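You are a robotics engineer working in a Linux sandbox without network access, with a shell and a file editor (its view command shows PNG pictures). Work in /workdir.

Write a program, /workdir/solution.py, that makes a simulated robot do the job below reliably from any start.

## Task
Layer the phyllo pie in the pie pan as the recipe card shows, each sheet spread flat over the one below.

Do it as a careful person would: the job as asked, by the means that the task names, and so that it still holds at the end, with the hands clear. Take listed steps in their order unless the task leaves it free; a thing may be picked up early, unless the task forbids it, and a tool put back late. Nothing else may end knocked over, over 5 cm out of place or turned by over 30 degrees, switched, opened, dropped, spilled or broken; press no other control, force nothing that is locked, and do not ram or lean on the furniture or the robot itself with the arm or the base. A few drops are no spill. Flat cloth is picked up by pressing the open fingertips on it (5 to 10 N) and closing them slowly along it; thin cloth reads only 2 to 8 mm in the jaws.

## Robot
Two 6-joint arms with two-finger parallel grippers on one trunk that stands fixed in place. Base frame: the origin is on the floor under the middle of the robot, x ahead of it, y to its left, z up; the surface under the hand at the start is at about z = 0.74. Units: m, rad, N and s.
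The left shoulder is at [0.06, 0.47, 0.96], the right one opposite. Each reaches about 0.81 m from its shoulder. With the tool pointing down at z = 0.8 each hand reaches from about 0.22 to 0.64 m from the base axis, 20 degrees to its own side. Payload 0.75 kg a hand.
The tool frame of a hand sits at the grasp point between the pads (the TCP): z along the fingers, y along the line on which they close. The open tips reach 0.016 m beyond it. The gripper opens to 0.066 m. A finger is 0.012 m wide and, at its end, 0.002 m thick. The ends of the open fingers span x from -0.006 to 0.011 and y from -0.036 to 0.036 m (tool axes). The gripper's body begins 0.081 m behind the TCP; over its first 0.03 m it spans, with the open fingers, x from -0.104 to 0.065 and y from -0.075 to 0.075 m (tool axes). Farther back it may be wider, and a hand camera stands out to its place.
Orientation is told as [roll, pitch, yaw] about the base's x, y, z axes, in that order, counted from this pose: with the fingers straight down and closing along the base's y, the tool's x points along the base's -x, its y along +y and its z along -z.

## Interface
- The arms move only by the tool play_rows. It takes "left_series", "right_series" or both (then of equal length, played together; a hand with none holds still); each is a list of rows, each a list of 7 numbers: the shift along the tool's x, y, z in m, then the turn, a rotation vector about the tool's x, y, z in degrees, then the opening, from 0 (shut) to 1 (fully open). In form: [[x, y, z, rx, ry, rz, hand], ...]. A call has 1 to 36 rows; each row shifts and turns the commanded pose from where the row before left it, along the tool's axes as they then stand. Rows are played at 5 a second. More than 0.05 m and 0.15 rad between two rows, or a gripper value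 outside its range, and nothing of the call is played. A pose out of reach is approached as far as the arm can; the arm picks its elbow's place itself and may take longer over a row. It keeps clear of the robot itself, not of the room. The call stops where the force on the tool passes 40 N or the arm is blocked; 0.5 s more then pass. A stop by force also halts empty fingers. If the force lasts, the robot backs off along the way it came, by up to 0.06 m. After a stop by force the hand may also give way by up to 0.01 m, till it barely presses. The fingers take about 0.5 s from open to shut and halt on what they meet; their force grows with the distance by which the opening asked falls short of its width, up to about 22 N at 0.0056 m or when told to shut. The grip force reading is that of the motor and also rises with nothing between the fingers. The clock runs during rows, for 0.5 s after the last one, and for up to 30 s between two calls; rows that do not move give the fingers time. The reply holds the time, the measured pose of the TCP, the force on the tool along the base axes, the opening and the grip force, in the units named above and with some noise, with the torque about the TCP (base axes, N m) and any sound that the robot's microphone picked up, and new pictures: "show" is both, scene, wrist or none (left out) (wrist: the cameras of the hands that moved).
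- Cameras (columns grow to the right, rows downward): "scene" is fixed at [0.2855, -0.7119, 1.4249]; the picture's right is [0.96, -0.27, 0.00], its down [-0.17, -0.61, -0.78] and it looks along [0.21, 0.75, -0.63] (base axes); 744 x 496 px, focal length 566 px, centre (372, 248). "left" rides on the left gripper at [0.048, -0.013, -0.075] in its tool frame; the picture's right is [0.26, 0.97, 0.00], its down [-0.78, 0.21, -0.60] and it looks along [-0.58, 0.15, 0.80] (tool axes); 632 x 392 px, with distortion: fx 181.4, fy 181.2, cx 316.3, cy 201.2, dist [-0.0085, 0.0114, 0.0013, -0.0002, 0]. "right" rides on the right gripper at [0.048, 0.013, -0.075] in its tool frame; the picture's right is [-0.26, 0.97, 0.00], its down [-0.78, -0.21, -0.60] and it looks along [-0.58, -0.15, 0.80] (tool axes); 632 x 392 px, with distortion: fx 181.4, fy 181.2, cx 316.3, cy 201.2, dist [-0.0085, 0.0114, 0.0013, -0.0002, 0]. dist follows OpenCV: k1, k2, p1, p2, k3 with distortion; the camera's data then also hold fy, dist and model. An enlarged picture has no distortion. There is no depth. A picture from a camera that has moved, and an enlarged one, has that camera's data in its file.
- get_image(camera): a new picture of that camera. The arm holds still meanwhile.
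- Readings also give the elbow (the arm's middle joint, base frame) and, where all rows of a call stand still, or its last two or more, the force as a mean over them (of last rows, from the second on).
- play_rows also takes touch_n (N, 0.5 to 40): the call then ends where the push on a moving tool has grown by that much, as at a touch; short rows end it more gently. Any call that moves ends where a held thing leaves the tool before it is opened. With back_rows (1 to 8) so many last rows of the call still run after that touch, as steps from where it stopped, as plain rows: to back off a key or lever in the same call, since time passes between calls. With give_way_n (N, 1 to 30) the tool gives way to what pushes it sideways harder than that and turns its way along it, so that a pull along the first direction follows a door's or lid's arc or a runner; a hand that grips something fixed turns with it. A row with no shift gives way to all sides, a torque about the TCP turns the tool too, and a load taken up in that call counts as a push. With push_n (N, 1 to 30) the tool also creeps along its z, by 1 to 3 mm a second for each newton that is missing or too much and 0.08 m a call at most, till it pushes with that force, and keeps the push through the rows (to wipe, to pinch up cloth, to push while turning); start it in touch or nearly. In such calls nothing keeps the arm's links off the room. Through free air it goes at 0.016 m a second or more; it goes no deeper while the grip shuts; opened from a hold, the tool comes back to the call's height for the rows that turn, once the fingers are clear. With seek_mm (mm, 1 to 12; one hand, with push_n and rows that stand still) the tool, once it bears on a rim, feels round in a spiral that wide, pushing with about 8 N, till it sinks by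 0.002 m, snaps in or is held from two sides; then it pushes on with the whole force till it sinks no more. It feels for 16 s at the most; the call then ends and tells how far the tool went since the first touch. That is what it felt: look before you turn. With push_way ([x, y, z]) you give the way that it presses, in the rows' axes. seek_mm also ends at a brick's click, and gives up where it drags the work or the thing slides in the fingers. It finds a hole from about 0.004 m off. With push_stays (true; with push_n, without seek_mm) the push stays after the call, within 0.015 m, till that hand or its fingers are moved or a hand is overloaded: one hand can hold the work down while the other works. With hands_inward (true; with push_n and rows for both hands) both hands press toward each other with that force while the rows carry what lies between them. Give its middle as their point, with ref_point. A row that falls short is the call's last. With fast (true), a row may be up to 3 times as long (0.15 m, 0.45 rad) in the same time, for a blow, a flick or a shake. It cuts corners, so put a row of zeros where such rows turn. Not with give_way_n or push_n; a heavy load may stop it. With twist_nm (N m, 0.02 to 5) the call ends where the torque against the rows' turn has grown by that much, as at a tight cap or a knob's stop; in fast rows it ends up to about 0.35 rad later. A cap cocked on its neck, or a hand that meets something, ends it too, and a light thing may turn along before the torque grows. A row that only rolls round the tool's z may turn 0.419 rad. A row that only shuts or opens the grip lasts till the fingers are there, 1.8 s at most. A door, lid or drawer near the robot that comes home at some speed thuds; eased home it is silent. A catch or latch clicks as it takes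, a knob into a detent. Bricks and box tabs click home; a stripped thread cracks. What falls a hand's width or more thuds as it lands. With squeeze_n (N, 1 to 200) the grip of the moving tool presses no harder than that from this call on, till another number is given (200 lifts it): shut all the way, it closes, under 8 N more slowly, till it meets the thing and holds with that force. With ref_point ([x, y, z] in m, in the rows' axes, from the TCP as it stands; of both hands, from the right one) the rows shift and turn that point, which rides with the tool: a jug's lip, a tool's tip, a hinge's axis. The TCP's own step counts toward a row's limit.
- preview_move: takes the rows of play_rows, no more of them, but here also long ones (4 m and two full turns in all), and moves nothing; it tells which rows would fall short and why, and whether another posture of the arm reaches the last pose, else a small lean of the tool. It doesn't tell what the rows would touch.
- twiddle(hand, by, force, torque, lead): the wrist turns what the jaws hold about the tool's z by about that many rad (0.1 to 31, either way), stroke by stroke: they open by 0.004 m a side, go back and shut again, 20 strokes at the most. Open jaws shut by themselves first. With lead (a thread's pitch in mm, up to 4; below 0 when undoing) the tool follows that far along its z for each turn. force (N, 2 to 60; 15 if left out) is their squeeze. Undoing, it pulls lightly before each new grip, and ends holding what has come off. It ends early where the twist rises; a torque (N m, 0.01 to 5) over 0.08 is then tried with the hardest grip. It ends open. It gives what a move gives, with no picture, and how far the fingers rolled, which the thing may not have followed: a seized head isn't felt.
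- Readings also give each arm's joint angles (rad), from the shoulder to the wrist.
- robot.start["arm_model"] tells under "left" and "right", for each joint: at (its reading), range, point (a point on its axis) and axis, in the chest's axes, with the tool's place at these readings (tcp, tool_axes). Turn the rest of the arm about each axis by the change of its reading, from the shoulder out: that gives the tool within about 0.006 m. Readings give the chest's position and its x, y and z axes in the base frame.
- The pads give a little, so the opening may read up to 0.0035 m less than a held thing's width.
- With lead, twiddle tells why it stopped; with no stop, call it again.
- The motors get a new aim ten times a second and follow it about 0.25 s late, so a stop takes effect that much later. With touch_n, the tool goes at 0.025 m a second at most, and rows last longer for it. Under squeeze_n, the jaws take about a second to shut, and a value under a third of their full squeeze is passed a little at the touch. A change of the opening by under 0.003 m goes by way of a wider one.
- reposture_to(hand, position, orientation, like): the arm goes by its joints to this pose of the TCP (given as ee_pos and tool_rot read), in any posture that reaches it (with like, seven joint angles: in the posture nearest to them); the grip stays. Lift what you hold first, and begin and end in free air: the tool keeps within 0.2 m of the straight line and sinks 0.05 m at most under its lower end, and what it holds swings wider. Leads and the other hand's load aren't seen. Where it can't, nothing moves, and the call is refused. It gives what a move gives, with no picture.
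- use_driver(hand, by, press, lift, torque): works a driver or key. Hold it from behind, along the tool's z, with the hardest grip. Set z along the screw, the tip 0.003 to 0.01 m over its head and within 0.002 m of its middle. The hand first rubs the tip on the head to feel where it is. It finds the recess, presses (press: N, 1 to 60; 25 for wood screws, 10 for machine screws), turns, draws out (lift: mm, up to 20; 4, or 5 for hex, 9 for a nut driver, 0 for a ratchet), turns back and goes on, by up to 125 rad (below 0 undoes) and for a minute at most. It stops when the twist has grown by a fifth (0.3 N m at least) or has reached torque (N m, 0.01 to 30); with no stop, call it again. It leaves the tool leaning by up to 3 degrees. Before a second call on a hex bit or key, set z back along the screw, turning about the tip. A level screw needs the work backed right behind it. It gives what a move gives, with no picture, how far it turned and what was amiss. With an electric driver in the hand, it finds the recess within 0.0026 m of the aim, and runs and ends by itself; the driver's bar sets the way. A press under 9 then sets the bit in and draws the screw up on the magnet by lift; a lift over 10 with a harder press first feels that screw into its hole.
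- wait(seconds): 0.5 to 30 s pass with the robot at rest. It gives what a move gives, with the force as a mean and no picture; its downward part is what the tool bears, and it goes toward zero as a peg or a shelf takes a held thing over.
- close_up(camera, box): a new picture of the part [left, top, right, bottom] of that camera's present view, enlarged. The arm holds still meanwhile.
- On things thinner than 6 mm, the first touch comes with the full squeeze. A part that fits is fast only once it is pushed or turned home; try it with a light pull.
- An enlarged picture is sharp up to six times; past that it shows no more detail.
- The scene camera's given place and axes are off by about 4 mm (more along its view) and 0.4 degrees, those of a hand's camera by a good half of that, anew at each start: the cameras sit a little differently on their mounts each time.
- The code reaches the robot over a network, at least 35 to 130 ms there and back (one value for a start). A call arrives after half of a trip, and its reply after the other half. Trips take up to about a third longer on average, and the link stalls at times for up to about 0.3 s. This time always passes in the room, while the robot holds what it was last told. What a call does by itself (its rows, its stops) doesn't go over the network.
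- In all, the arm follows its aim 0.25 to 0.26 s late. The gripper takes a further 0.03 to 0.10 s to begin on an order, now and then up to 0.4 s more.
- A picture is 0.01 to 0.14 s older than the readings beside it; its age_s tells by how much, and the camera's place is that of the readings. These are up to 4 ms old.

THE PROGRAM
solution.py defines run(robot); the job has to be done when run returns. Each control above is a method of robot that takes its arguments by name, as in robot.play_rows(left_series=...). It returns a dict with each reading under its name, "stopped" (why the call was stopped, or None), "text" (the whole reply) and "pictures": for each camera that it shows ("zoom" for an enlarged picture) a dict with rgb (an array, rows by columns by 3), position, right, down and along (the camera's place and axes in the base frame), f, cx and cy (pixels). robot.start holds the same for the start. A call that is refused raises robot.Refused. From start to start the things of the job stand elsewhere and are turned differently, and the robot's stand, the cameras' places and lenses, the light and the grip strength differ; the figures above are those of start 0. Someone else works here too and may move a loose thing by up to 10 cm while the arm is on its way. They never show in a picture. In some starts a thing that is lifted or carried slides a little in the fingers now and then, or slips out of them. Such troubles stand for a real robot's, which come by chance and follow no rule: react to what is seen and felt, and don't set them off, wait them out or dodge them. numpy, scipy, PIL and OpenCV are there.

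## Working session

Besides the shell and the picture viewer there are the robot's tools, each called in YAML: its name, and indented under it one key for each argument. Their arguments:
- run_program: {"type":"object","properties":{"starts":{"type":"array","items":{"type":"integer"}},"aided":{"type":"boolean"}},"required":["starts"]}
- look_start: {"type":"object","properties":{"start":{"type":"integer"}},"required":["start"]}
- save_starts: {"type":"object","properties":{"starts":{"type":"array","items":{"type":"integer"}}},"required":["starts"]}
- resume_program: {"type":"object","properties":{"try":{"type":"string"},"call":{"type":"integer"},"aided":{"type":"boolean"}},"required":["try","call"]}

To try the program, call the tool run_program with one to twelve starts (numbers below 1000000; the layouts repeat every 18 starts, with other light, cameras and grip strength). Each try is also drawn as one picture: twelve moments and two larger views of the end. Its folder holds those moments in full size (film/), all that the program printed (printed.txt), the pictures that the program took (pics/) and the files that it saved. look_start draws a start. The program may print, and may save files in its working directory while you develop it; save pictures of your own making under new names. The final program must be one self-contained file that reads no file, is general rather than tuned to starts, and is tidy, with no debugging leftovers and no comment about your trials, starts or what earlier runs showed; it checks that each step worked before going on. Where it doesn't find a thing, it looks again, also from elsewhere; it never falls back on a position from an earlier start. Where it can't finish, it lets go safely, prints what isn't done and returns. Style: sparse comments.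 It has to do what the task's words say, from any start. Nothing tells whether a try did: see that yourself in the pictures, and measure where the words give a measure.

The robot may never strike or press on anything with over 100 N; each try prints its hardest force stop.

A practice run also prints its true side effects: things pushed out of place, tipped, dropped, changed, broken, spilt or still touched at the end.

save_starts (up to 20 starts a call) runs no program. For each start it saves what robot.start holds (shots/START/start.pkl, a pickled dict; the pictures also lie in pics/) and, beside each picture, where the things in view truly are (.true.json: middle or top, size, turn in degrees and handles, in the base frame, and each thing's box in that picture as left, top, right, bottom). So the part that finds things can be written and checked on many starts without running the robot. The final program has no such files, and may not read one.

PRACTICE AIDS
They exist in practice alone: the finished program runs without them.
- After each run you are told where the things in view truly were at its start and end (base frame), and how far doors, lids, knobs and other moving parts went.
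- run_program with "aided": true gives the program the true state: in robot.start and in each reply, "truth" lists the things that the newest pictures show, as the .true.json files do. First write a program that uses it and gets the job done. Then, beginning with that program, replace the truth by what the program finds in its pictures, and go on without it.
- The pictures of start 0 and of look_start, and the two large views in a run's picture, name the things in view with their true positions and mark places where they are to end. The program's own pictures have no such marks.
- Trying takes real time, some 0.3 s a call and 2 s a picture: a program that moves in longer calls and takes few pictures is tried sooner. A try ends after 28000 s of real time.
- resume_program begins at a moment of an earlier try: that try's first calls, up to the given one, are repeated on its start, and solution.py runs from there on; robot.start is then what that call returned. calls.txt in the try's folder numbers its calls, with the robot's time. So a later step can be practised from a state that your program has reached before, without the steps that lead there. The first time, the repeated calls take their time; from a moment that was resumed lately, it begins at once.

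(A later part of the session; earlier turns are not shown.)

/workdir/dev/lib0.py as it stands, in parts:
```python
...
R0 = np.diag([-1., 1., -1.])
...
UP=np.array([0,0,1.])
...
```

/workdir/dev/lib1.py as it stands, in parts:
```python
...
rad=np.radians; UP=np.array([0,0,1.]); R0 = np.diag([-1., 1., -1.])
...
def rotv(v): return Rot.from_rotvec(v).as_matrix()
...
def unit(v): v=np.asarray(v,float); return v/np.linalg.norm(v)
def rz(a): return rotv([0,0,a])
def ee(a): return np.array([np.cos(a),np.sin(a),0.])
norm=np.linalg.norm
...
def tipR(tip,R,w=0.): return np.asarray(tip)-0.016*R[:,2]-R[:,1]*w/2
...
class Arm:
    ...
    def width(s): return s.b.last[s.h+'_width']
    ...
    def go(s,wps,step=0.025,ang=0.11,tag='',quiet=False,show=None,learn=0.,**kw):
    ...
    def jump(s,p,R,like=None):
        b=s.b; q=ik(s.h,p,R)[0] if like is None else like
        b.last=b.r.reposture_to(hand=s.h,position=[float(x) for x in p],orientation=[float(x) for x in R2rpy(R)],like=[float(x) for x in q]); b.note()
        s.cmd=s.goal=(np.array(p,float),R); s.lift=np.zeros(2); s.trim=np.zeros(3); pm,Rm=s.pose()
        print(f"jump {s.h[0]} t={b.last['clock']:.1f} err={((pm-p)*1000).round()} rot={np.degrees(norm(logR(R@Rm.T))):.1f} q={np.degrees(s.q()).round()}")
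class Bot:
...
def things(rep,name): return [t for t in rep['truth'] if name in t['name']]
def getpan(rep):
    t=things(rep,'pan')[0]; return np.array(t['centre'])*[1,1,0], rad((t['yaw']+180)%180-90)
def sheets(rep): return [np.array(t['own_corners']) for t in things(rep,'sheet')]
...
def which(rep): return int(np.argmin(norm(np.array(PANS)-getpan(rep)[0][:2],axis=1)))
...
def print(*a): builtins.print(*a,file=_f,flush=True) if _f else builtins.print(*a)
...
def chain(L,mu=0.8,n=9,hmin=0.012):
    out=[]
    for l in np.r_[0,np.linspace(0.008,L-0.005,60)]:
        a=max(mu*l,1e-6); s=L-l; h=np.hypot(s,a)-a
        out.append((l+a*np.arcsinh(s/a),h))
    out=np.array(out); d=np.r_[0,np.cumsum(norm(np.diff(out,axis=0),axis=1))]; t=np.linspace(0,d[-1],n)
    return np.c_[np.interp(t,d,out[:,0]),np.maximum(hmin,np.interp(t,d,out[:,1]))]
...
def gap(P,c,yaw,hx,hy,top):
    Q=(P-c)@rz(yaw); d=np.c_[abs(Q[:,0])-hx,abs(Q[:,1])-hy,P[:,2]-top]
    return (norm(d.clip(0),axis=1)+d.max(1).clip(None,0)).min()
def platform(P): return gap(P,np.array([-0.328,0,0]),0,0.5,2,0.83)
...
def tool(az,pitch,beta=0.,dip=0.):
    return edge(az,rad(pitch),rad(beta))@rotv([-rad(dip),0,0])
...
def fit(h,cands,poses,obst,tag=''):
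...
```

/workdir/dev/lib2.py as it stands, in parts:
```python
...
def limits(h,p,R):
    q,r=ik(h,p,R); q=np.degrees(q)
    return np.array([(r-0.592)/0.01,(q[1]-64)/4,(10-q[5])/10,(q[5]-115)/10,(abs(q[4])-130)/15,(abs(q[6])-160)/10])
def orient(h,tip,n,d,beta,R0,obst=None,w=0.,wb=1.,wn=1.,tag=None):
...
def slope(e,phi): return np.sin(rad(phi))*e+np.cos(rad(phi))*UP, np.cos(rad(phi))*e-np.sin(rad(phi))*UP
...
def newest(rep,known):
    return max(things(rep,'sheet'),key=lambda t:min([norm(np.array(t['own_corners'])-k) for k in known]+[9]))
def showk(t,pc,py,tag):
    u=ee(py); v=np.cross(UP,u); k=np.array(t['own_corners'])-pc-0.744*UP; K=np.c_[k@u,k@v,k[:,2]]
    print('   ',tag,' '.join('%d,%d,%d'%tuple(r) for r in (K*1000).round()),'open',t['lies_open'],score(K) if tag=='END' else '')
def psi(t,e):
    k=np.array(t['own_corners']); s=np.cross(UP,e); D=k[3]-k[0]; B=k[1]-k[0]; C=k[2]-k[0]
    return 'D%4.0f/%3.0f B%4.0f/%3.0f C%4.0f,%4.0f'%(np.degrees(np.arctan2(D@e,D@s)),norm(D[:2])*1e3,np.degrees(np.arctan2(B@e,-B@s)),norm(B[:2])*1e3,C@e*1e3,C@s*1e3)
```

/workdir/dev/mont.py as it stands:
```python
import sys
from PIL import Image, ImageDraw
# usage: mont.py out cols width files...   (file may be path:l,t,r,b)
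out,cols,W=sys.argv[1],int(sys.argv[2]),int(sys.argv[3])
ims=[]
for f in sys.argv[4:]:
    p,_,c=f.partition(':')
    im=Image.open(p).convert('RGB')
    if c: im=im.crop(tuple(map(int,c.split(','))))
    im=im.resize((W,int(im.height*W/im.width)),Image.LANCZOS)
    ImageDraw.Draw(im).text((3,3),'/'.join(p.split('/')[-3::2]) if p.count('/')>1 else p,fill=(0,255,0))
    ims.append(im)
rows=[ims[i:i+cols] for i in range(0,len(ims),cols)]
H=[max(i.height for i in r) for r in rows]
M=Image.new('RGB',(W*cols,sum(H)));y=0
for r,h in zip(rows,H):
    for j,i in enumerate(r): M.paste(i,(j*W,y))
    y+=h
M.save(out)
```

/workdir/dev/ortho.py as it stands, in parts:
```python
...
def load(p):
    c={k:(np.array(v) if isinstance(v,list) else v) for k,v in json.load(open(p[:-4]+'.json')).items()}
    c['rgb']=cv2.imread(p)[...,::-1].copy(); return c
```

run_program:
  starts: [0,9,2]
  aided: true

```text
start 0: the program ran to its end; ended at 63 s after 43 calls; force stops 0; side effects: pie sheet is still touched; picture: runs/016_start0/film.png
truly, at the start (base frame, m): half phyllo sheet middle [0.427, -0.329, 0.77], its own corners [[0.341, -0.206, 0.763], [0.284, -0.375, 0.763], [0.513, -0.452, 0.77], [0.57, -0.283, 0.77]], 100% lying open; half phyllo sheet middle [0.438, -0.296, 0.77], its own corners [[0.352, -0.173, 0.762], [0.295, -0.342, 0.763], [0.524, -0.419, 0.771], [0.581, -0.25, 0.77]], 100% lying open; half phyllo sheet middle [0.449, -0.263, 0.77], its own corners [[0.363, -0.14, 0.762], [0.306, -0.309, 0.764], [0.536, -0.386, 0.771], [0.592, -0.217, 0.77]], 100% lying open; butter pat middle [0.549, 0.219, 0.753], turned -139.0 degrees; butter pat middle [0.591, 0.322, 0.749], turned 65.0 degrees; feta slice middle [0.332, 0.189, 0.745],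 turned 46.0 degrees; feta slice middle [0.307, 0.293, 0.745], turned -49.0 degrees; pie pan middle [0.462, -0.002, 0.752], turned -89.0 degrees; filling board middle [0.48, 0.271, 0.744], turned -65.0 degrees; dough board middle [0.457, -0.302, 0.755], turned -109.0 degrees
truly, at the end (base frame, m): half phyllo sheet middle [0.427, -0.329, 0.77], its own corners [[0.341, -0.206, 0.763], [0.284, -0.375, 0.763], [0.513, -0.452, 0.77], [0.57, -0.283, 0.77]], 100% lying open; half phyllo sheet middle [0.438, -0.296, 0.77], its own corners [[0.352, -0.173, 0.761], [0.295, -0.342, 0.763], [0.524, -0.419, 0.771], [0.581, -0.25, 0.77]], 100% lying open; half phyllo sheet middle [0.563, -0.403, 0.96], its own corners [[0.54, -0.369, 1.103], [0.603, -0.444, 0.989], [0.539, -0.393, 0.811], [0.677, -0.408, 0.909]], 15% lying open; butter pat middle [0.549, 0.219, 0.753], turned -139.0 degrees; butter pat middle [0.591, 0.322, 0.749], turned 65.0 degrees; feta slice middle [0.332, 0.189, 0.745], turned 46.0 degrees; feta slice middle [0.307, 0.293, 0.745], turned -49.0 degrees; pie pan middle [0.462, -0.002, 0.752], turned -89.0 degrees; filling board middle [0.48, 0.271, 0.744], turned -65.0 degrees; dough board middle [0.457, -0.302, 0.755], turned -109.0 degrees

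start 9: the program ran to its end; ended at 64 s after 43 calls; force stops 0; side effects: pie sheet is still touched; picture: runs/016_start9/film.png
truly, at the start (base frame, m): half phyllo sheet middle [0.419, -0.274, 0.77], its own corners [[0.321, -0.162, 0.763], [0.283, -0.336, 0.763], [0.519, -0.387, 0.77], [0.557, -0.213, 0.77]], 100% lying open; half phyllo sheet middle [0.427, -0.24, 0.77], its own corners [[0.328, -0.128, 0.762], [0.29, -0.302, 0.763], [0.527, -0.353, 0.771], [0.564, -0.179, 0.77]], 100% lying open; half phyllo sheet middle [0.434, -0.206, 0.77], its own corners [[0.336, -0.094, 0.762], [0.298, -0.267, 0.764], [0.534, -0.319, 0.771], [0.572, -0.145, 0.77]], 100% lying open; butter pat middle [0.422, 0.287, 0.753], turned 123.0 degrees; butter pat middle [0.341, 0.454, 0.749], turned 131.0 degrees; feta slice middle [0.561, 0.405, 0.75], turned 12.0 degrees; feta slice middle [0.541, 0.29, 0.753], turned 178.0 degrees; pie pan middle [0.492, 0.047, 0.752], turned -89.0 degrees; filling board middle [0.45, 0.359, 0.744], turned -75.0 degrees; dough board middle [0.446, -0.244, 0.755], turned -102.0 degrees
truly, at the end (base frame, m): half phyllo sheet middle [0.419, -0.274, 0.77], its own corners [[0.32, -0.162, 0.762], [0.283, -0.336, 0.763], [0.519, -0.387, 0.77], [0.557, -0.213, 0.77]], 100% lying open; half phyllo sheet middle [0.427, -0.24, 0.77], its own corners [[0.328, -0.128, 0.761], [0.29, -0.302, 0.764], [0.527, -0.352, 0.77], [0.564, -0.178, 0.77]], 100% lying open; half phyllo sheet middle [0.547, -0.322, 0.966], its own corners [[0.537, -0.304, 1.114], [0.418, -0.318, 0.998], [0.568, -0.368, 0.823], [0.614, -0.221, 0.91]], 20% lying open; butter pat middle [0.422, 0.287, 0.753], turned 123.0 degrees; butter pat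 middle [0.341, 0.454, 0.749], turned 131.0 degrees; feta slice middle [0.561, 0.405, 0.75], turned 12.0 degrees; feta slice middle [0.541, 0.29, 0.753], turned 178.0 degrees; pie pan middle [0.492, 0.047, 0.752], turned -89.0 degrees; filling board middle [0.45, 0.359, 0.744], turned -75.0 degrees; dough board middle [0.446, -0.244, 0.755], turned -102.0 degrees; recipe card middle [0.759, -0.056, 0.873], turned -90.0 degrees

start 2: the program ran to its end; ended at 63 s after 43 calls; force stops 0; side effects: pie sheet is still touched; picture: runs/016_start2/film.png
truly, at the start (base frame, m): half phyllo sheet middle [0.453, -0.386, 0.77], its own corners [[0.371, -0.26, 0.763], [0.309, -0.427, 0.763], [0.535, -0.512, 0.77], [0.598, -0.345, 0.77]], 100% lying open; half phyllo sheet middle [0.465, -0.353, 0.77], its own corners [[0.384, -0.228, 0.762], [0.321, -0.394, 0.763], [0.548, -0.479, 0.771], [0.61, -0.312, 0.77]], 100% lying open; half phyllo sheet middle [0.477, -0.32, 0.77], its own corners [[0.396, -0.195, 0.762], [0.333, -0.361, 0.764], [0.56, -0.446, 0.771], [0.622, -0.28, 0.77]], 100% lying open; butter pat middle [0.304, 0.285, 0.745], turned 121.0 degrees; butter pat middle [0.556, 0.135, 0.753], turned 13.0 degrees; feta slice middle [0.357, 0.146, 0.751], turned -82.0 degrees; feta slice middle [0.428, 0.342, 0.75], turned -125.0 degrees; pie pan middle [0.455, -0.034, 0.752], turned -90.0 degrees; filling board middle [0.489, 0.208, 0.744], turned -97.0 degrees; dough board middle [0.484, -0.36, 0.755], turned -111.0 degrees
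truly, at the end (base frame, m): half phyllo sheet middle [0.453, -0.386, 0.77], its own corners [[0.371, -0.26, 0.763], [0.309, -0.427, 0.763], [0.535, -0.512, 0.77], [0.598, -0.345, 0.77]], 100% lying open; half phyllo sheet middle [0.465, -0.353, 0.77], its own corners [[0.384, -0.227, 0.762], [0.321, -0.394, 0.764], [0.547, -0.479, 0.771], [0.61, -0.313, 0.77]], 100% lying open; half phyllo sheet middle [0.555, -0.455, 0.961], its own corners [[0.55, -0.429, 1.106], [0.42, -0.466, 1.001], [0.563, -0.486, 0.816], [0.626, -0.389, 0.89]], 22% lying open; butter pat middle [0.304, 0.285, 0.745], turned 121.0 degrees; butter pat middle [0.556, 0.135, 0.753], turned 13.0 degrees; feta slice middle [0.357, 0.146, 0.751], turned -82.0 degrees; feta slice middle [0.428, 0.342, 0.75], turned -125.0 degrees; pie pan middle [0.455, -0.034, 0.752], turned -90.0 degrees; filling board middle [0.489, 0.208, 0.744], turned -97.0 degrees; dough board middle [0.484, -0.36, 0.755], turned -111.0 degrees
```

```bash
cd /workdir; paste <(grep -v "fit \|^jump\|^grip" runs/016_start0/log.txt | cut -c1-52| awk '{printf "%-52s\n",$0}') <(grep -v "fit \|^jump\|^grip" runs/016_start9/log.txt | cut -c1-52| awk '{printf "%-52s\n",$0}') <(grep -v "fit \|^jump\|^grip" runs/016_start2/log.txt | cut -c1-52)
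```

```text
  beta 33                                           	  beta 14                                           	  beta 33
h51 D  57/219 B  25/174 C 276, -35                  	h51 D  53/220 B  26/166 C 274, -16                  	h49 D  49/213 B  28/166 C 268,   0
h96 D  53/182 B  15/168 C 233, -46                  	h96 D  46/189 B  16/156 C 233, -19                  	h92 D  46/192 B  17/154 C 236, -14
h137 D  45/149 B   9/163 C 191, -49                 	h137 D  38/161 B  18/155 C 192, -24                 	h131 D  41/168 B  15/153 C 204, -23
h175 D  30/120 B   3/161 C 141, -54                 	h175 D  24/141 B  14/151 C 145, -24                 	h168 D  36/153 B   8/151 C 167, -34
h211 D  11/105 B  13/160 C  93, -55                 	h211 D  17/136 B -16/138 C  95, -23                 	h203 D  28/138 B  -0/151 C 117, -38
h245 D   4/104 B  43/129 C  45, -53                 	h245 D   8/136 B -11/142 C  54, -11                 	h235 D  22/130 B -38/116 C  69, -29
h275 D   5/105 B  43/128 C   3, -56                 	h275 D  -3/133 B -12/143 C  19, -14                 	h264 D  17/126 B -37/115 C  32, -31
    ori 80 n off 0 beta 33 pitch 56 viol 0.0        	    ori 80 n off 0 beta 14 pitch 73 viol 0.0        	    ori 80 n off 0 beta 33 pitch 55 viol 0.0
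  t23.7 D   6/104 B  42/126 C  -1, -57              	  t22.9 D -36/110 B -14/141 C  31, -10              	  t23.6 D  17/127 B -38/116 C  26, -29
  t24.8 D   5/105 B  42/126 C  -2, -56              	  t24.1 D -35/109 B -14/141 C  31, -10              	  t24.6 D  17/128 B -39/116 C  27, -28
  t25.8 D   5/105 B  42/126 C  -2, -56              	  t25.3 D -35/109 B -14/141 C  31, -10              	  t25.7 D  17/128 B -38/116 C  27, -28
  t26.9 D   5/105 B  41/126 C  -2, -56              	  t26.4 D -35/108 B -14/141 C  31, -10              	  t26.8 D  17/128 B -38/116 C  27, -28
  t27.9 D   5/105 B  42/126 C  -2, -56              	  t27.5 D -36/108 B -14/141 C  30,  -9              	  t27.8 D  17/128 B -38/116 C  27, -28
  t29.0 D   5/105 B  41/126 C  -1, -55              	  t28.6 D -36/108 B -14/141 C  30,  -9              	  t28.9 D  17/128 B -38/116 C  27, -28
  t30.0 D   5/105 B  41/126 C  -1, -55              	  t29.7 D -36/108 B -14/141 C  31,  -8              	  t29.9 D  17/128 B -38/116 C  27, -28
  t31.1 D   5/105 B  41/126 C  -1, -55              	  t30.9 D -36/108 B -14/141 C  30,  -9              	  t31.0 D  17/128 B -37/116 C  27, -28
  t35.6 D   5/106 B  41/127 C  -1, -55              	  t35.5 D -35/107 B -14/142 C  31, -10              	  t35.5 D  17/129 B -37/116 C  27, -27
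    ori 100 n off 0 beta 33 pitch 56 viol 0.0       	    ori 100 n off 0 beta 14 pitch 73 viol 0.0       	    ori 100 n off 0 beta 33 pitch 55 viol 0.0
  t38.0 D  22/ 97 B  82/ 68 C -38, -55              	  t38.0 D -31/138 B  33/127 C -30, -14              	  t38.0 D  13/113 B -37/132 C  -8, -32
  t39.1 D  25/ 97 B  79/ 70 C -38, -54              	  t39.3 D  42/111 B  36/125 C -46, -14              	  t39.1 D  12/114 B -37/131 C  -7, -32
  t40.2 D  24/ 97 B  78/ 73 C -38, -54              	  t40.5 D  44/100 B  37/125 C -54, -12              	  t40.1 D  12/114 B -36/131 C  -6, -31
  t41.2 D  25/ 97 B  78/ 74 C -39, -53              	  t41.6 D  45/101 B  39/124 C -51, -12              	  t41.2 D  12/113 B -37/132 C  -8, -32
  t42.3 D  25/ 97 B  78/ 74 C -37, -53              	  t42.7 D  44/101 B  40/124 C -53, -12              	  t42.2 D  12/113 B -36/132 C  -7, -33
  t43.3 D  26/ 97 B  78/ 73 C -39, -53              	  t43.8 D  45/101 B  40/124 C -53, -12              	  t43.3 D  12/113 B -36/132 C  -7, -33
    ori 120 n off 0 beta 33 pitch 47 viol 0.0       	    ori 120 n off 1 beta 16 pitch 57 viol 0.0       	    ori 120 n off 0 beta 33 pitch 46 viol 0.0
  t45.8 D  46/ 68 B  71/ 65 C -84, -53              	  t46.4 D  52/ 88 B  37/ 87 C -80,  -9              	  t45.8 D  14/ 95 B  34/123 C -73, -25
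  t46.9 D  41/ 70 B  70/ 67 C -83, -54              	  t47.5 D  52/ 88 B  36/ 86 C -80,  -9              	  t46.9 D  15/ 96 B  34/123 C -71, -22
  t48.1 D  44/ 66 B  71/ 67 C -87, -53              	  t48.8 D  54/ 87 B  37/ 85 C -80,  -9              	  t47.9 D  18/ 95 B  32/123 C -70, -22
  t49.2 D  43/ 69 B  70/ 67 C -84, -53              	  t49.9 D  53/ 87 B  36/ 86 C -80,  -9              	  t49.0 D  18/ 95 B  33/123 C -70, -23
  t50.2 D  44/ 68 B  71/ 67 C -86, -53              	  t51.0 D  53/ 87 B  37/ 85 C -80,  -9              	  t50.1 D  17/ 95 B  33/123 C -70, -22
  t51.3 D  44/ 67 B  70/ 68 C -86, -53              	  t52.1 D  53/ 87 B  37/ 85 C -80,  -9              	  t51.1 D  17/ 94 B  33/124 C -70, -23
    ori 60 n off 0 beta 33 pitch 47 viol 0.0        	    ori 60 n off 0 beta 14 pitch 57 viol 0.0        	    ori 60 n off 0 beta 33 pitch 46 viol 0.0
  t57.3 D  54/140 B  93/ 99 C  17, -15              	  t58.0 D -10/109 B -43/119 C  64, -21              	  t57.2 D  21/143 B  -8/141 C  53, -11
  t58.4 D  52/142 B  92/100 C  19, -16              	  t59.2 D   0/119 B -35/121 C  64, -21              	  t58.2 D   4/ 98 B -18/136 C  57, -19
  t59.4 D  54/141 B  95/ 96 C  18, -16              	  t60.3 D  -4/114 B -37/120 C  70, -20              	  t59.3 D   6/ 87 B -18/134 C  58, -23
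  t60.5 D  52/143 B  93/ 98 C  19, -15              	  t61.4 D  -4/114 B -37/120 C  68, -21              	  t60.4 D   6/ 89 B -19/135 C  57, -22
  t61.5 D  53/141 B  94/ 98 C  19, -15              	  t62.5 D  -4/114 B -37/120 C  68, -21              	  t61.4 D  11/ 87 B -18/134 C  50, -20
  t62.6 D  52/142 B  94/ 97 C  19, -15              	  t63.6 D  -4/113 B -37/120 C  69, -21              	  t62.5 D   7/ 86 B -19/135 C  55, -22
```

```bash
cd /workdir; python - <<'EOF'
import json,glob
t=json.load(open(glob.glob('shots/9/pics/*scene.true.json')[0]))
t=t if isinstance(t,list) else t.get('things',t)
for x in t:
    if 'sheet' not in x['name']: print(x)
EOF
cat dev/truth.py; cat dev/ortho.py; python dev/mont.py /tmp/m.png 2 700 runs/015_start9/pics/002_scene.png runs/014_start14/pics/017_right.png
```

```text
{'name': 'butter pat', 'centre': [0.422, 0.287, 0.753], 'size': [0.034, 0.034, 0.01], 'yaw': 123.0, 'tilt': 0, 'foot_top_z': [0.748, 0.758], 'box': [341, 323, 365, 343]}
{'name': 'butter pat', 'centre': [0.341, 0.454, 0.749], 'size': [0.034, 0.034, 0.01], 'yaw': 131.0, 'tilt': 11, 'foot_top_z': [0.74, 0.758], 'box': [306, 419, 334, 449]}
{'name': 'feta slice', 'centre': [0.561, 0.405, 0.75], 'size': [0.046, 0.078, 0.011], 'yaw': 12.0, 'tilt': 11, 'foot_top_z': [0.74, 0.76], 'box': [203, 319, 259, 361]}
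{'name': 'feta slice', 'centre': [0.541, 0.29, 0.753], 'size': [0.046, 0.078, 0.011], 'yaw': 178.0, 'tilt': 0, 'foot_top_z': [0.748, 0.759], 'box': [266, 285, 320, 324]}
{'name': 'pie pan', 'centre': [0.492, 0.047, 0.752], 'size': [0.225, 0.29, 0.024], 'yaw': -89.0, 'tilt': 0, 'foot_top_z': [0.74, 0.764], 'box': [307, 197, 501, 308]}
{'name': 'filling board', 'centre': [0.45, 0.359, 0.744], 'size': [0.2, 0.2, 0.008], 'yaw': -75.0, 'tilt': 0, 'foot_top_z': [0.74, 0.748], 'box': [210, 307, 394, 429]}
{'name': 'dough board', 'centre': [0.446, -0.244, 0.755], 'size': [0.27, 0.23, 0.03], 'yaw': -102.0, 'tilt': 0, 'foot_top_z': [0.74, 0.77], 'box': [417, 154, 582, 238]}
import json,numpy as np
def layout(s):
    T={}
    for c in ['scene','left','right']:
        for t in json.load(open(f'/workdir/shots/{s}/pics/000_{c}.true.json'))['things']:
            T[(t['name'],tuple(t['centre']))]=t
    return list(T.values())
import numpy as np, cv2, pickle, json
def proj(c,P):
    d=np.asarray(P,float)-c['position']; z=d@c['along']; x=d@c['right']/z; y=d@c['down']/z
    if 'dist' in c:
        k1,k2,p1,p2,k3=c['dist']; r=x*x+y*y; s=1+k1*r+k2*r*r+k3*r**3
        x,y=x*s+2*p1*x*y+p2*(r+2*x*x),y*s+p1*(r+2*y*y)+2*p2*x*y
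    return np.stack([c['f']*x+c['cx'],c.get('fy',c['f'])*y+c['cy']],-1)
def ortho(c,z,x0=-0.2,x1=0.9,y0=-0.7,y1=0.8,res=0.002):
    X,Y=np.meshgrid(np.arange(x1,x0,-res),np.arange(y1,y0,-res),indexing='ij')
    uv=proj(c,np.stack([X,Y,np.full_like(X,z)],-1)).astype(np.float32)
    return cv2.remap(c['rgb'],uv[...,0]-.5,uv[...,1]-.5,cv2.INTER_LINEAR)
def load(p):
    c={k:(np.array(v) if isinstance(v,list) else v) for k,v in json.load(open(p[:-4]+'.json')).items()}
    c['rgb']=cv2.imread(p)[...,::-1].copy(); return c
```

View /tmp/m.png

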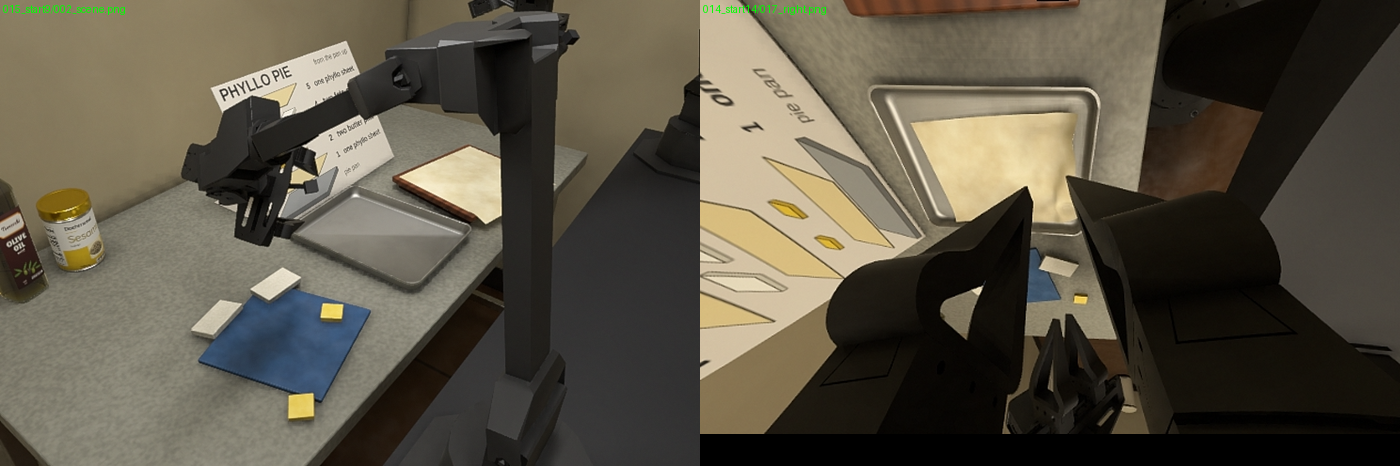

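```bash
cd /workdir; cat >> dev/lib2.py <<'EOF'
def tilted(az,t): return rz(az)@rotv([0,-rad(t),0])@R0
def wrap(a,p=2*np.pi): return (a+p/2)%p-p/2
def fill(b,t,goal,py):
    B=b.L; c=np.array(t['centre']); yaw=rad(t['yaw']); feta='feta' in t['name']
    _,azp,tp=min((tl+0.3*abs(d),py-np.pi/2+rad(d),tl) for d in range(0,91,15) for tl in range(0,46,5) if limits('left',goal,tilted(py-np.pi/2+rad(d),tl))[:2].max()<=0 or tl==45 and d==45)
    arm=np.arctan2(c[1]-0.47,c[0]-0.06); az=arm+wrap(yaw+np.pi/2-arm,np.pi if feta else np.pi/2)
    tl=min((abs(x-tp),x) for x in range(0,46,5) if limits('left',c,tilted(az,x)).max()<=0 or x==0)[1]
    R=tilted(az,tl); Rp=tilted(azp,tp); tip=c-0.003*UP+(0.0015*UP if t['tilt'] else 0); at=lambda p,R:p-0.016*R[:,2]+0.003*R[:,2]*[1,1,0]
    print('  fill',t['name'],'tilt',tl,tp,'az',round(np.degrees(az)),round(np.degrees(azp)))
    B.jump(at(tip+0.09*UP,R),R)
    B.go([(at(tip+0.025*UP,R),R,1)],learn=0.7,quiet=True); B.go([(at(tip,R),R)],step=0.008,quiet=True,learn=0.5)
    B.go([(None,None,0,2),(None,None,0,5)],squeeze_n=10,quiet=True)
    B.go([(at(tip+0.1*UP,R),R)],step=0.015,tag='   up')
    B.go([(at(goal+0.1*UP,Rp),Rp),(at(goal+0.03*UP,Rp),Rp)],learn=0.7,quiet=True)
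    B.go([(at(goal+0.004*UP,Rp),Rp)],step=0.006,quiet=True)
    B.go([(None,None,min(1,(B.width()+0.014)/0.066),3),(at(goal+0.1*UP,Rp),Rp)],step=0.015,quiet=True)
    b.last={**b.last,**b.r.get_image(camera='scene')}
    x=min(things(b.last,t['name']),key=lambda x:norm(np.array(x['centre'])-goal)); print('   placed',((np.array(x['centre'])-goal)*1e3).round(),x['tilt'])
EOF
cat > dev/e14.py <<'EOF'
def run(robot):
    b=Bot(robot); A=b.R; B=b.L; n=which(robot.start); pc,py=getpan(robot.start); pu=ee(py); pv=np.cross(UP,pu)
    ph,over,mu={0:(100,0.03,0.3),9:(100,0.03,0.6),2:(85,0.03,0.6),8:(100,0.0,0.6)}.get(n,(100,0.03,0.6))
    def watch(): b.L.jump(pc+0.26*pv-0.0*pu+1.0*UP,tool(rad(-85),40)); b.last={**b.last,**robot.get_image(camera='scene')}
    K0=sorted(sheets(robot.start),key=lambda k:-k[0][1])
    room=lambda P:min(platform(P)-0.016,gap(P,pc,py,0.145,0.1125,0.764)-0.005,P[:,2].min()-0.743)
    room2=lambda P:min(platform(P)-0.018,(P[:,2]+0.02*(np.maximum(abs((P-pc)@pu)-0.125,abs((P-pc)@pv)-0.095)<0)).min()-0.768)
    for i in range(3):
        watch()
        k=min(sheets(b.last),key=lambda k:norm(k[0]-K0[i][0])); d=k[3]-k[0]; y=np.arctan2(d[1],d[0]); K=k[0]*[1,1,0]; u=ee(y); v=np.cross(UP,u); W=0.066
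        known=[s for s in sheets(b.last) if norm(s-k)>1e-6]
        def tell(tag): showk(newest(b.last,known),pc,py,tag)
        def P(a,c,z,R,w=W): return tipR(K+a*u+c*v+z*UP,R,w)
        R1=fit('right',[(abs(p-45)+0.4*abs(al+15),tool(y+rad(al),p),(al,p)) for al in (0,-15,-30,-45,-60) for p in (45,50,55,60,65)],lambda R:[(P(-0.012,-0.011,0.752,R),W),(P(0.012,-0.012,0.752,R),W)],room,'scoop')
        ga,gc=0.024,-0.02
        R3=fit('right',[(abs(p-45)+abs(al-15),tool(y+rad(al),p),(al,p)) for al in (15,0,-15,-30) for p in range(45,91,5)],lambda R:[(P(ga,gc,0.781,R),W),(P(ga,gc,0.785,R,0),0)],room,'hold')
        A.jump(P(-0.015,-0.011,0.86,R1),R1)
        A.go([(P(-0.012,-0.011,0.78,R1),R1,1),(P(-0.012,-0.011,0.752,R1),R1)],step=0.02,learn=0.7,quiet=True)
        A.go([(P(0.013,-0.012,0.752,R1),R1),(P(0.018,-0.013,0.781,R1),R1),(P(ga,gc,0.781,R3),R3),(P(ga,gc,0.785,R3,0),R3,0,5),(None,None,0,2)],step=0.008,tag='grip')
        T=K+ga*u+gc*v; off=np.arctan2(-0.089-gc,0.121-ga); e0=ee(y+off); L=np.hypot(0.242-ga,(-0.178-gc))
        beta=np.degrees(np.arctan2(R3[:,2]@np.cross(UP,e0),R3[:,2]@slope(e0,45)[1])); R=R3
        tilt=lambda X:ph-(ph-35)*np.clip((X/L-0.3)/0.7,0,1)**1.5
        def peel(T,e,z,R):
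            ws=[]
            for X,h in chain(L,0.25,8,0.03)[::-1][1:]:
                tip=T+(L-X)*e+(z+h)*UP; R=orient('right',tip,*slope(e,tilt(X)),beta,R); ws.append((tipR(tip,R),R))
            A.go(ws+[(tipR(tip+0.025*UP,R),R)],step=0.012,ang=0.06,quiet=True); print('  up  ',psi(newest(b.last,known),e)); return R
        R=peel(T,e0,0.772,R)
        e=ee(py+off); end=pc+(ga-0.121)*pu+(gc+0.089)*pv; far=end+L*e; z0=0.744+0.006*i
        for rep in range(2):
            tip=far+over*e+(0.744+L+0.04)*UP; R=orient('right',tip,*slope(e,ph),beta,R,tag='hang' if i+rep==0 else None)
            A.go([(tipR(tip,R),R)],step=0.012,ang=0.04,quiet=True); print('  hang',psi(newest(b.last,known),e)); ws=[]
            for j,(X,h) in enumerate(chain(L,mu,9,0.028)):
                tip=far-(X-over*max(0,1-j/5))*e+(z0+h)*UP; R=orient('right',tip,*slope(e,tilt(X)),beta,R,room2,wb=0.5); ws.append((tipR(tip,R),R))
                if j in (3,8): A.go(ws,step=0.012,ang=0.06,quiet=True); ws=[]; tell('j%d'%j if j<8 else 'END')
            b.last={**b.last,**robot.get_image(camera='left')}
            if rep==0: R=peel(end,e,0.744,R)
        z=A.goal[1][:,2]; zz=unit(z*[1,1,0])
        A.go([(tipR(tip,R,0.02),R,0.3,3),(tipR(tip-0.035*zz+0.005*UP,R,0.02),R),(tipR(tip-0.045*zz+0.12*UP,R,0.02),R)],step=0.012,quiet=True)
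        A.jump(np.array([0.36,-0.2,0.97]),tool(rad(0),60))
        b.last={**b.last,**robot.get_image(camera='left')}; tell('END')
        if i<2:
            for t,s in zip(things(robot.start,('butter','feta')[i]),(1,-1)): fill(b,t,pc+0.05*s*pu+(0.747+0.011*i)*UP,py)
EOF
cat dev/lib1.py dev/lib2.py dev/e14.py > solution.py; cat > dev/lg.sh <<'EOF'
#!/bin/bash
for d in /workdir/runs/$1_start*; do echo "== $(basename $d)"; grep -v "${2:-fit \|^jump\|^grip}" $d/log.txt | cut -c1-${3:-150}; done
EOF
chmod +x dev/lg.sh
```

```text
(no output)
```

run_program:
  starts: [0,9,2,8]
  aided: true

```text
start 0: the program ran to its end; ended at 253 s after 93 calls; force stops 0; side effects: pie feta broken; picture: runs/017_start0/film.png
truly, at the start (base frame, m): half phyllo sheet middle [0.427, -0.329, 0.77], its own corners [[0.341, -0.206, 0.763], [0.284, -0.375, 0.763], [0.513, -0.452, 0.77], [0.57, -0.283, 0.77]], 100% lying open; half phyllo sheet middle [0.438, -0.296, 0.77], its own corners [[0.352, -0.173, 0.762], [0.295, -0.342, 0.763], [0.524, -0.419, 0.771], [0.581, -0.25, 0.77]], 100% lying open; half phyllo sheet middle [0.449, -0.263, 0.77], its own corners [[0.363, -0.14, 0.762], [0.306, -0.309, 0.764], [0.536, -0.386, 0.771], [0.592, -0.217, 0.77]], 100% lying open; butter pat middle [0.549, 0.219, 0.753], turned -139.0 degrees; butter pat middle [0.591, 0.322, 0.749], turned 65.0 degrees; feta slice middle [0.332, 0.189, 0.745], turned 46.0 degrees; feta slice middle [0.307, 0.293, 0.745], turned -49.0 degrees; pie pan middle [0.462, -0.002, 0.752], turned -89.0 degrees; filling board middle [0.48, 0.271, 0.744], turned -65.0 degrees; dough board middle [0.457, -0.302, 0.755], turned -109.0 degrees
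truly, at the end (base frame, m): half phyllo sheet middle [0.443, -0.032, 0.761], its own corners [[0.359, 0.09, 0.754], [0.307, -0.074, 0.777], [0.527, -0.15, 0.748], [0.581, 0.012, 0.744]], 100% lying open; half phyllo sheet middle [0.464, -0.006, 0.762], its own corners [[0.373, 0.108, 0.769], [0.326, -0.055, 0.76], [0.557, -0.125, 0.765], [0.601, 0.04, 0.749]], 100% lying open; half phyllo sheet middle [0.444, 0.045, 0.752], its own corners [[0.356, 0.151, 0.764], [0.319, -0.013, 0.768], [0.542, -0.067, 0.744], [0.581, 0.104, 0.76]], 98% lying open; pie pan middle [0.462, -0.002, 0.752], turned -89.0 degrees; dough board middle [0.457, -0.302, 0.755], turned -109.0 degrees; filling board middle [0.5, 0.277, 0.744], turned -63.0 degrees; sesame tin middle [0.845, 0.39, 0.804], turned -80.0 degrees

start 9: the program ran to its end; ended at 267 s after 94 calls; force stops 0; side effects: none; picture: runs/017_start9/film.png
truly, at the start (base frame, m): half phyllo sheet middle [0.419, -0.274, 0.77], its own corners [[0.321, -0.162, 0.763], [0.283, -0.336, 0.763], [0.519, -0.387, 0.77], [0.557, -0.213, 0.77]], 100% lying open; half phyllo sheet middle [0.427, -0.24, 0.77], its own corners [[0.328, -0.128, 0.762], [0.29, -0.302, 0.763], [0.527, -0.353, 0.771], [0.564, -0.179, 0.77]], 100% lying open; half phyllo sheet middle [0.434, -0.206, 0.77], its own corners [[0.336, -0.094, 0.762], [0.298, -0.267, 0.764], [0.534, -0.319, 0.771], [0.572, -0.145, 0.77]], 100% lying open; butter pat middle [0.422, 0.287, 0.753], turned 123.0 degrees; butter pat middle [0.341, 0.454, 0.749], turned 131.0 degrees; feta slice middle [0.561, 0.405, 0.75], turned 12.0 degrees; feta slice middle [0.541, 0.29, 0.753], turned 178.0 degrees; pie pan middle [0.492, 0.047, 0.752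], turned -89.0 degrees; filling board middle [0.45, 0.359, 0.744], turned -75.0 degrees; dough board middle [0.446, -0.244, 0.755], turned -102.0 degrees
truly, at the end (base frame, m): half phyllo sheet middle [0.478, 0.043, 0.77], its own corners [[0.359, 0.119, 0.791], [0.378, -0.055, 0.805], [0.603, -0.021, 0.749], [0.567, 0.144, 0.744]], 92% lying open; half phyllo sheet middle [0.493, 0.039, 0.754], its own corners [[0.378, 0.137, 0.762], [0.479, 0.036, 0.758], [0.594, -0.061, 0.764], [0.617, 0.105, 0.744]], 88% lying open; half phyllo sheet middle [0.394, 0.049, 0.761], its own corners [[0.411, 0.125, 0.75], [0.349, 0.045, 0.783], [0.444, 0.0, 0.762], [0.475, 0.115, 0.747]], 42% lying open; feta slice middle [0.551, 0.299, 0.753], turned 178.0 degrees; pie pan middle [0.492, 0.047, 0.752], turned -89.0 degrees; dough board middle [0.446, -0.244, 0.755], turned -102.0 degrees; filling board middle [0.461, 0.376, 0.744], turned -76.0 degrees; recipe card middle [0.759, -0.056, 0.873], turned -90.0 degrees

start 2: the program ran to its end; ended at 257 s after 94 calls; force stops 1, the hardest at 47 N; side effects: none; picture: runs/017_start2/film.png
truly, at the start (base frame, m): half phyllo sheet middle [0.453, -0.386, 0.77], its own corners [[0.371, -0.26, 0.763], [0.309, -0.427, 0.763], [0.535, -0.512, 0.77], [0.598, -0.345, 0.77]], 100% lying open; half phyllo sheet middle [0.465, -0.353, 0.77], its own corners [[0.384, -0.228, 0.762], [0.321, -0.394, 0.763], [0.548, -0.479, 0.771], [0.61, -0.312, 0.77]], 100% lying open; half phyllo sheet middle [0.477, -0.32, 0.77], its own corners [[0.396, -0.195, 0.762], [0.333, -0.361, 0.764], [0.56, -0.446, 0.771], [0.622, -0.28, 0.77]], 100% lying open; butter pat middle [0.304, 0.285, 0.745], turned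 121.0 degrees; butter pat middle [0.556, 0.135, 0.753], turned 13.0 degrees; feta slice middle [0.357, 0.146, 0.751], turned -82.0 degrees; feta slice middle [0.428, 0.342, 0.75], turned -125.0 degrees; pie pan middle [0.455, -0.034, 0.752], turned -90.0 degrees; filling board middle [0.489, 0.208, 0.744], turned -97.0 degrees; dough board middle [0.484, -0.36, 0.755], turned -111.0 degrees
truly, at the end (base frame, m): half phyllo sheet middle [0.458, -0.049, 0.762], its own corners [[0.35, 0.039, 0.798], [0.338, -0.137, 0.776], [0.577, -0.135, 0.744], [0.577, 0.039, 0.744]], 99% lying open; half phyllo sheet middle [0.457, -0.052, 0.751], its own corners [[0.34, 0.037, 0.779], [0.451, -0.065, 0.745], [0.564, -0.144, 0.765], [0.575, 0.024, 0.744]], 85% lying open; half phyllo sheet middle [0.38, 0.033, 0.765], its own corners [[0.315, -0.02, 0.823], [0.414, -0.032, 0.744], [0.453, 0.088, 0.805], [0.425, -0.028, 0.744]], 37% lying open; butter pat middle [0.304, 0.285, 0.745], turned 121.0 degrees; pie pan middle [0.455, -0.034, 0.752], turned -90.0 degrees; filling board middle [0.478, 0.208, 0.744], turned -99.0 degrees; dough board middle [0.484, -0.36, 0.755], turned -111.0 degrees; recipe card middle [0.777, -0.123, 0.873], turned -95.0 degrees; sesame tin middle [0.845, 0.34, 0.804], turned -80.0 degrees

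start 8: the program ran to its end; ended at 258 s after 94 calls; force stops 0; side effects: pie feta broken; pie feta broken; picture: runs/017_start8/film.png
truly, at the start (base frame, m): half phyllo sheet middle [0.522, -0.358, 0.77], its own corners [[0.407, -0.262, 0.763], [0.397, -0.44, 0.763], [0.639, -0.454, 0.77], [0.649, -0.276, 0.77]], 100% lying open; half phyllo sheet middle [0.524, -0.323, 0.77], its own corners [[0.41, -0.228, 0.762], [0.399, -0.405, 0.763], [0.641, -0.419, 0.771], [0.651, -0.241, 0.77]], 100% lying open; half phyllo sheet middle [0.526, -0.288, 0.77], its own corners [[0.411, -0.193, 0.762], [0.401, -0.37, 0.764], [0.643, -0.384, 0.771], [0.653, -0.206, 0.77]], 100% lying open; butter pat middle [0.358, 0.191, 0.75], turned -44.0 degrees; butter pat middle [0.405, 0.131, 0.753], turned -3.0 degrees; feta slice middle [0.404, 0.354, 0.75], turned 81.0 degrees; feta slice middle [0.526, 0.308, 0.753], turned -128.0 degrees; pie pan middle [0.506, -0.039, 0.752], turned -92.0 degrees; dough board middle [0.544, -0.324, 0.755], turned -93.0 degrees; filling board middle [0.469, 0.234, 0.744], turned -81.0 degrees
truly, at the end (base frame, m): half phyllo sheet middle [0.494, -0.055, 0.767], its own corners [[0.392, 0.051, 0.786], [0.387, -0.12, 0.745], [0.617, -0.118, 0.744], [0.511, -0.119, 0.755]], 71% lying open; half phyllo sheet middle [0.497, -0.056, 0.75], its own corners [[0.385, 0.038, 0.766], [0.371, -0.136, 0.744], [0.601, -0.136, 0.769], [0.623, 0.023, 0.745]], 100% lying open; half phyllo sheet middle [0.498, -0.053, 0.745], its own corners [[0.387, 0.041, 0.762], [0.371, -0.133, 0.744], [0.613, -0.149, 0.744], [0.624, 0.029, 0.744]], 100% lying open; feta slice middle [0.558, -0.045, 0.76], turned 41.0 degrees;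 pie pan middle [0.506, -0.039, 0.752], turned -92.0 degrees; filling board middle [0.459, 0.225, 0.744], turned -81.0 degrees; dough board middle [0.544, -0.324, 0.755], turned -93.0 degrees; recipe card middle [0.816, -0.031, 0.873], turned -90.0 degrees
```

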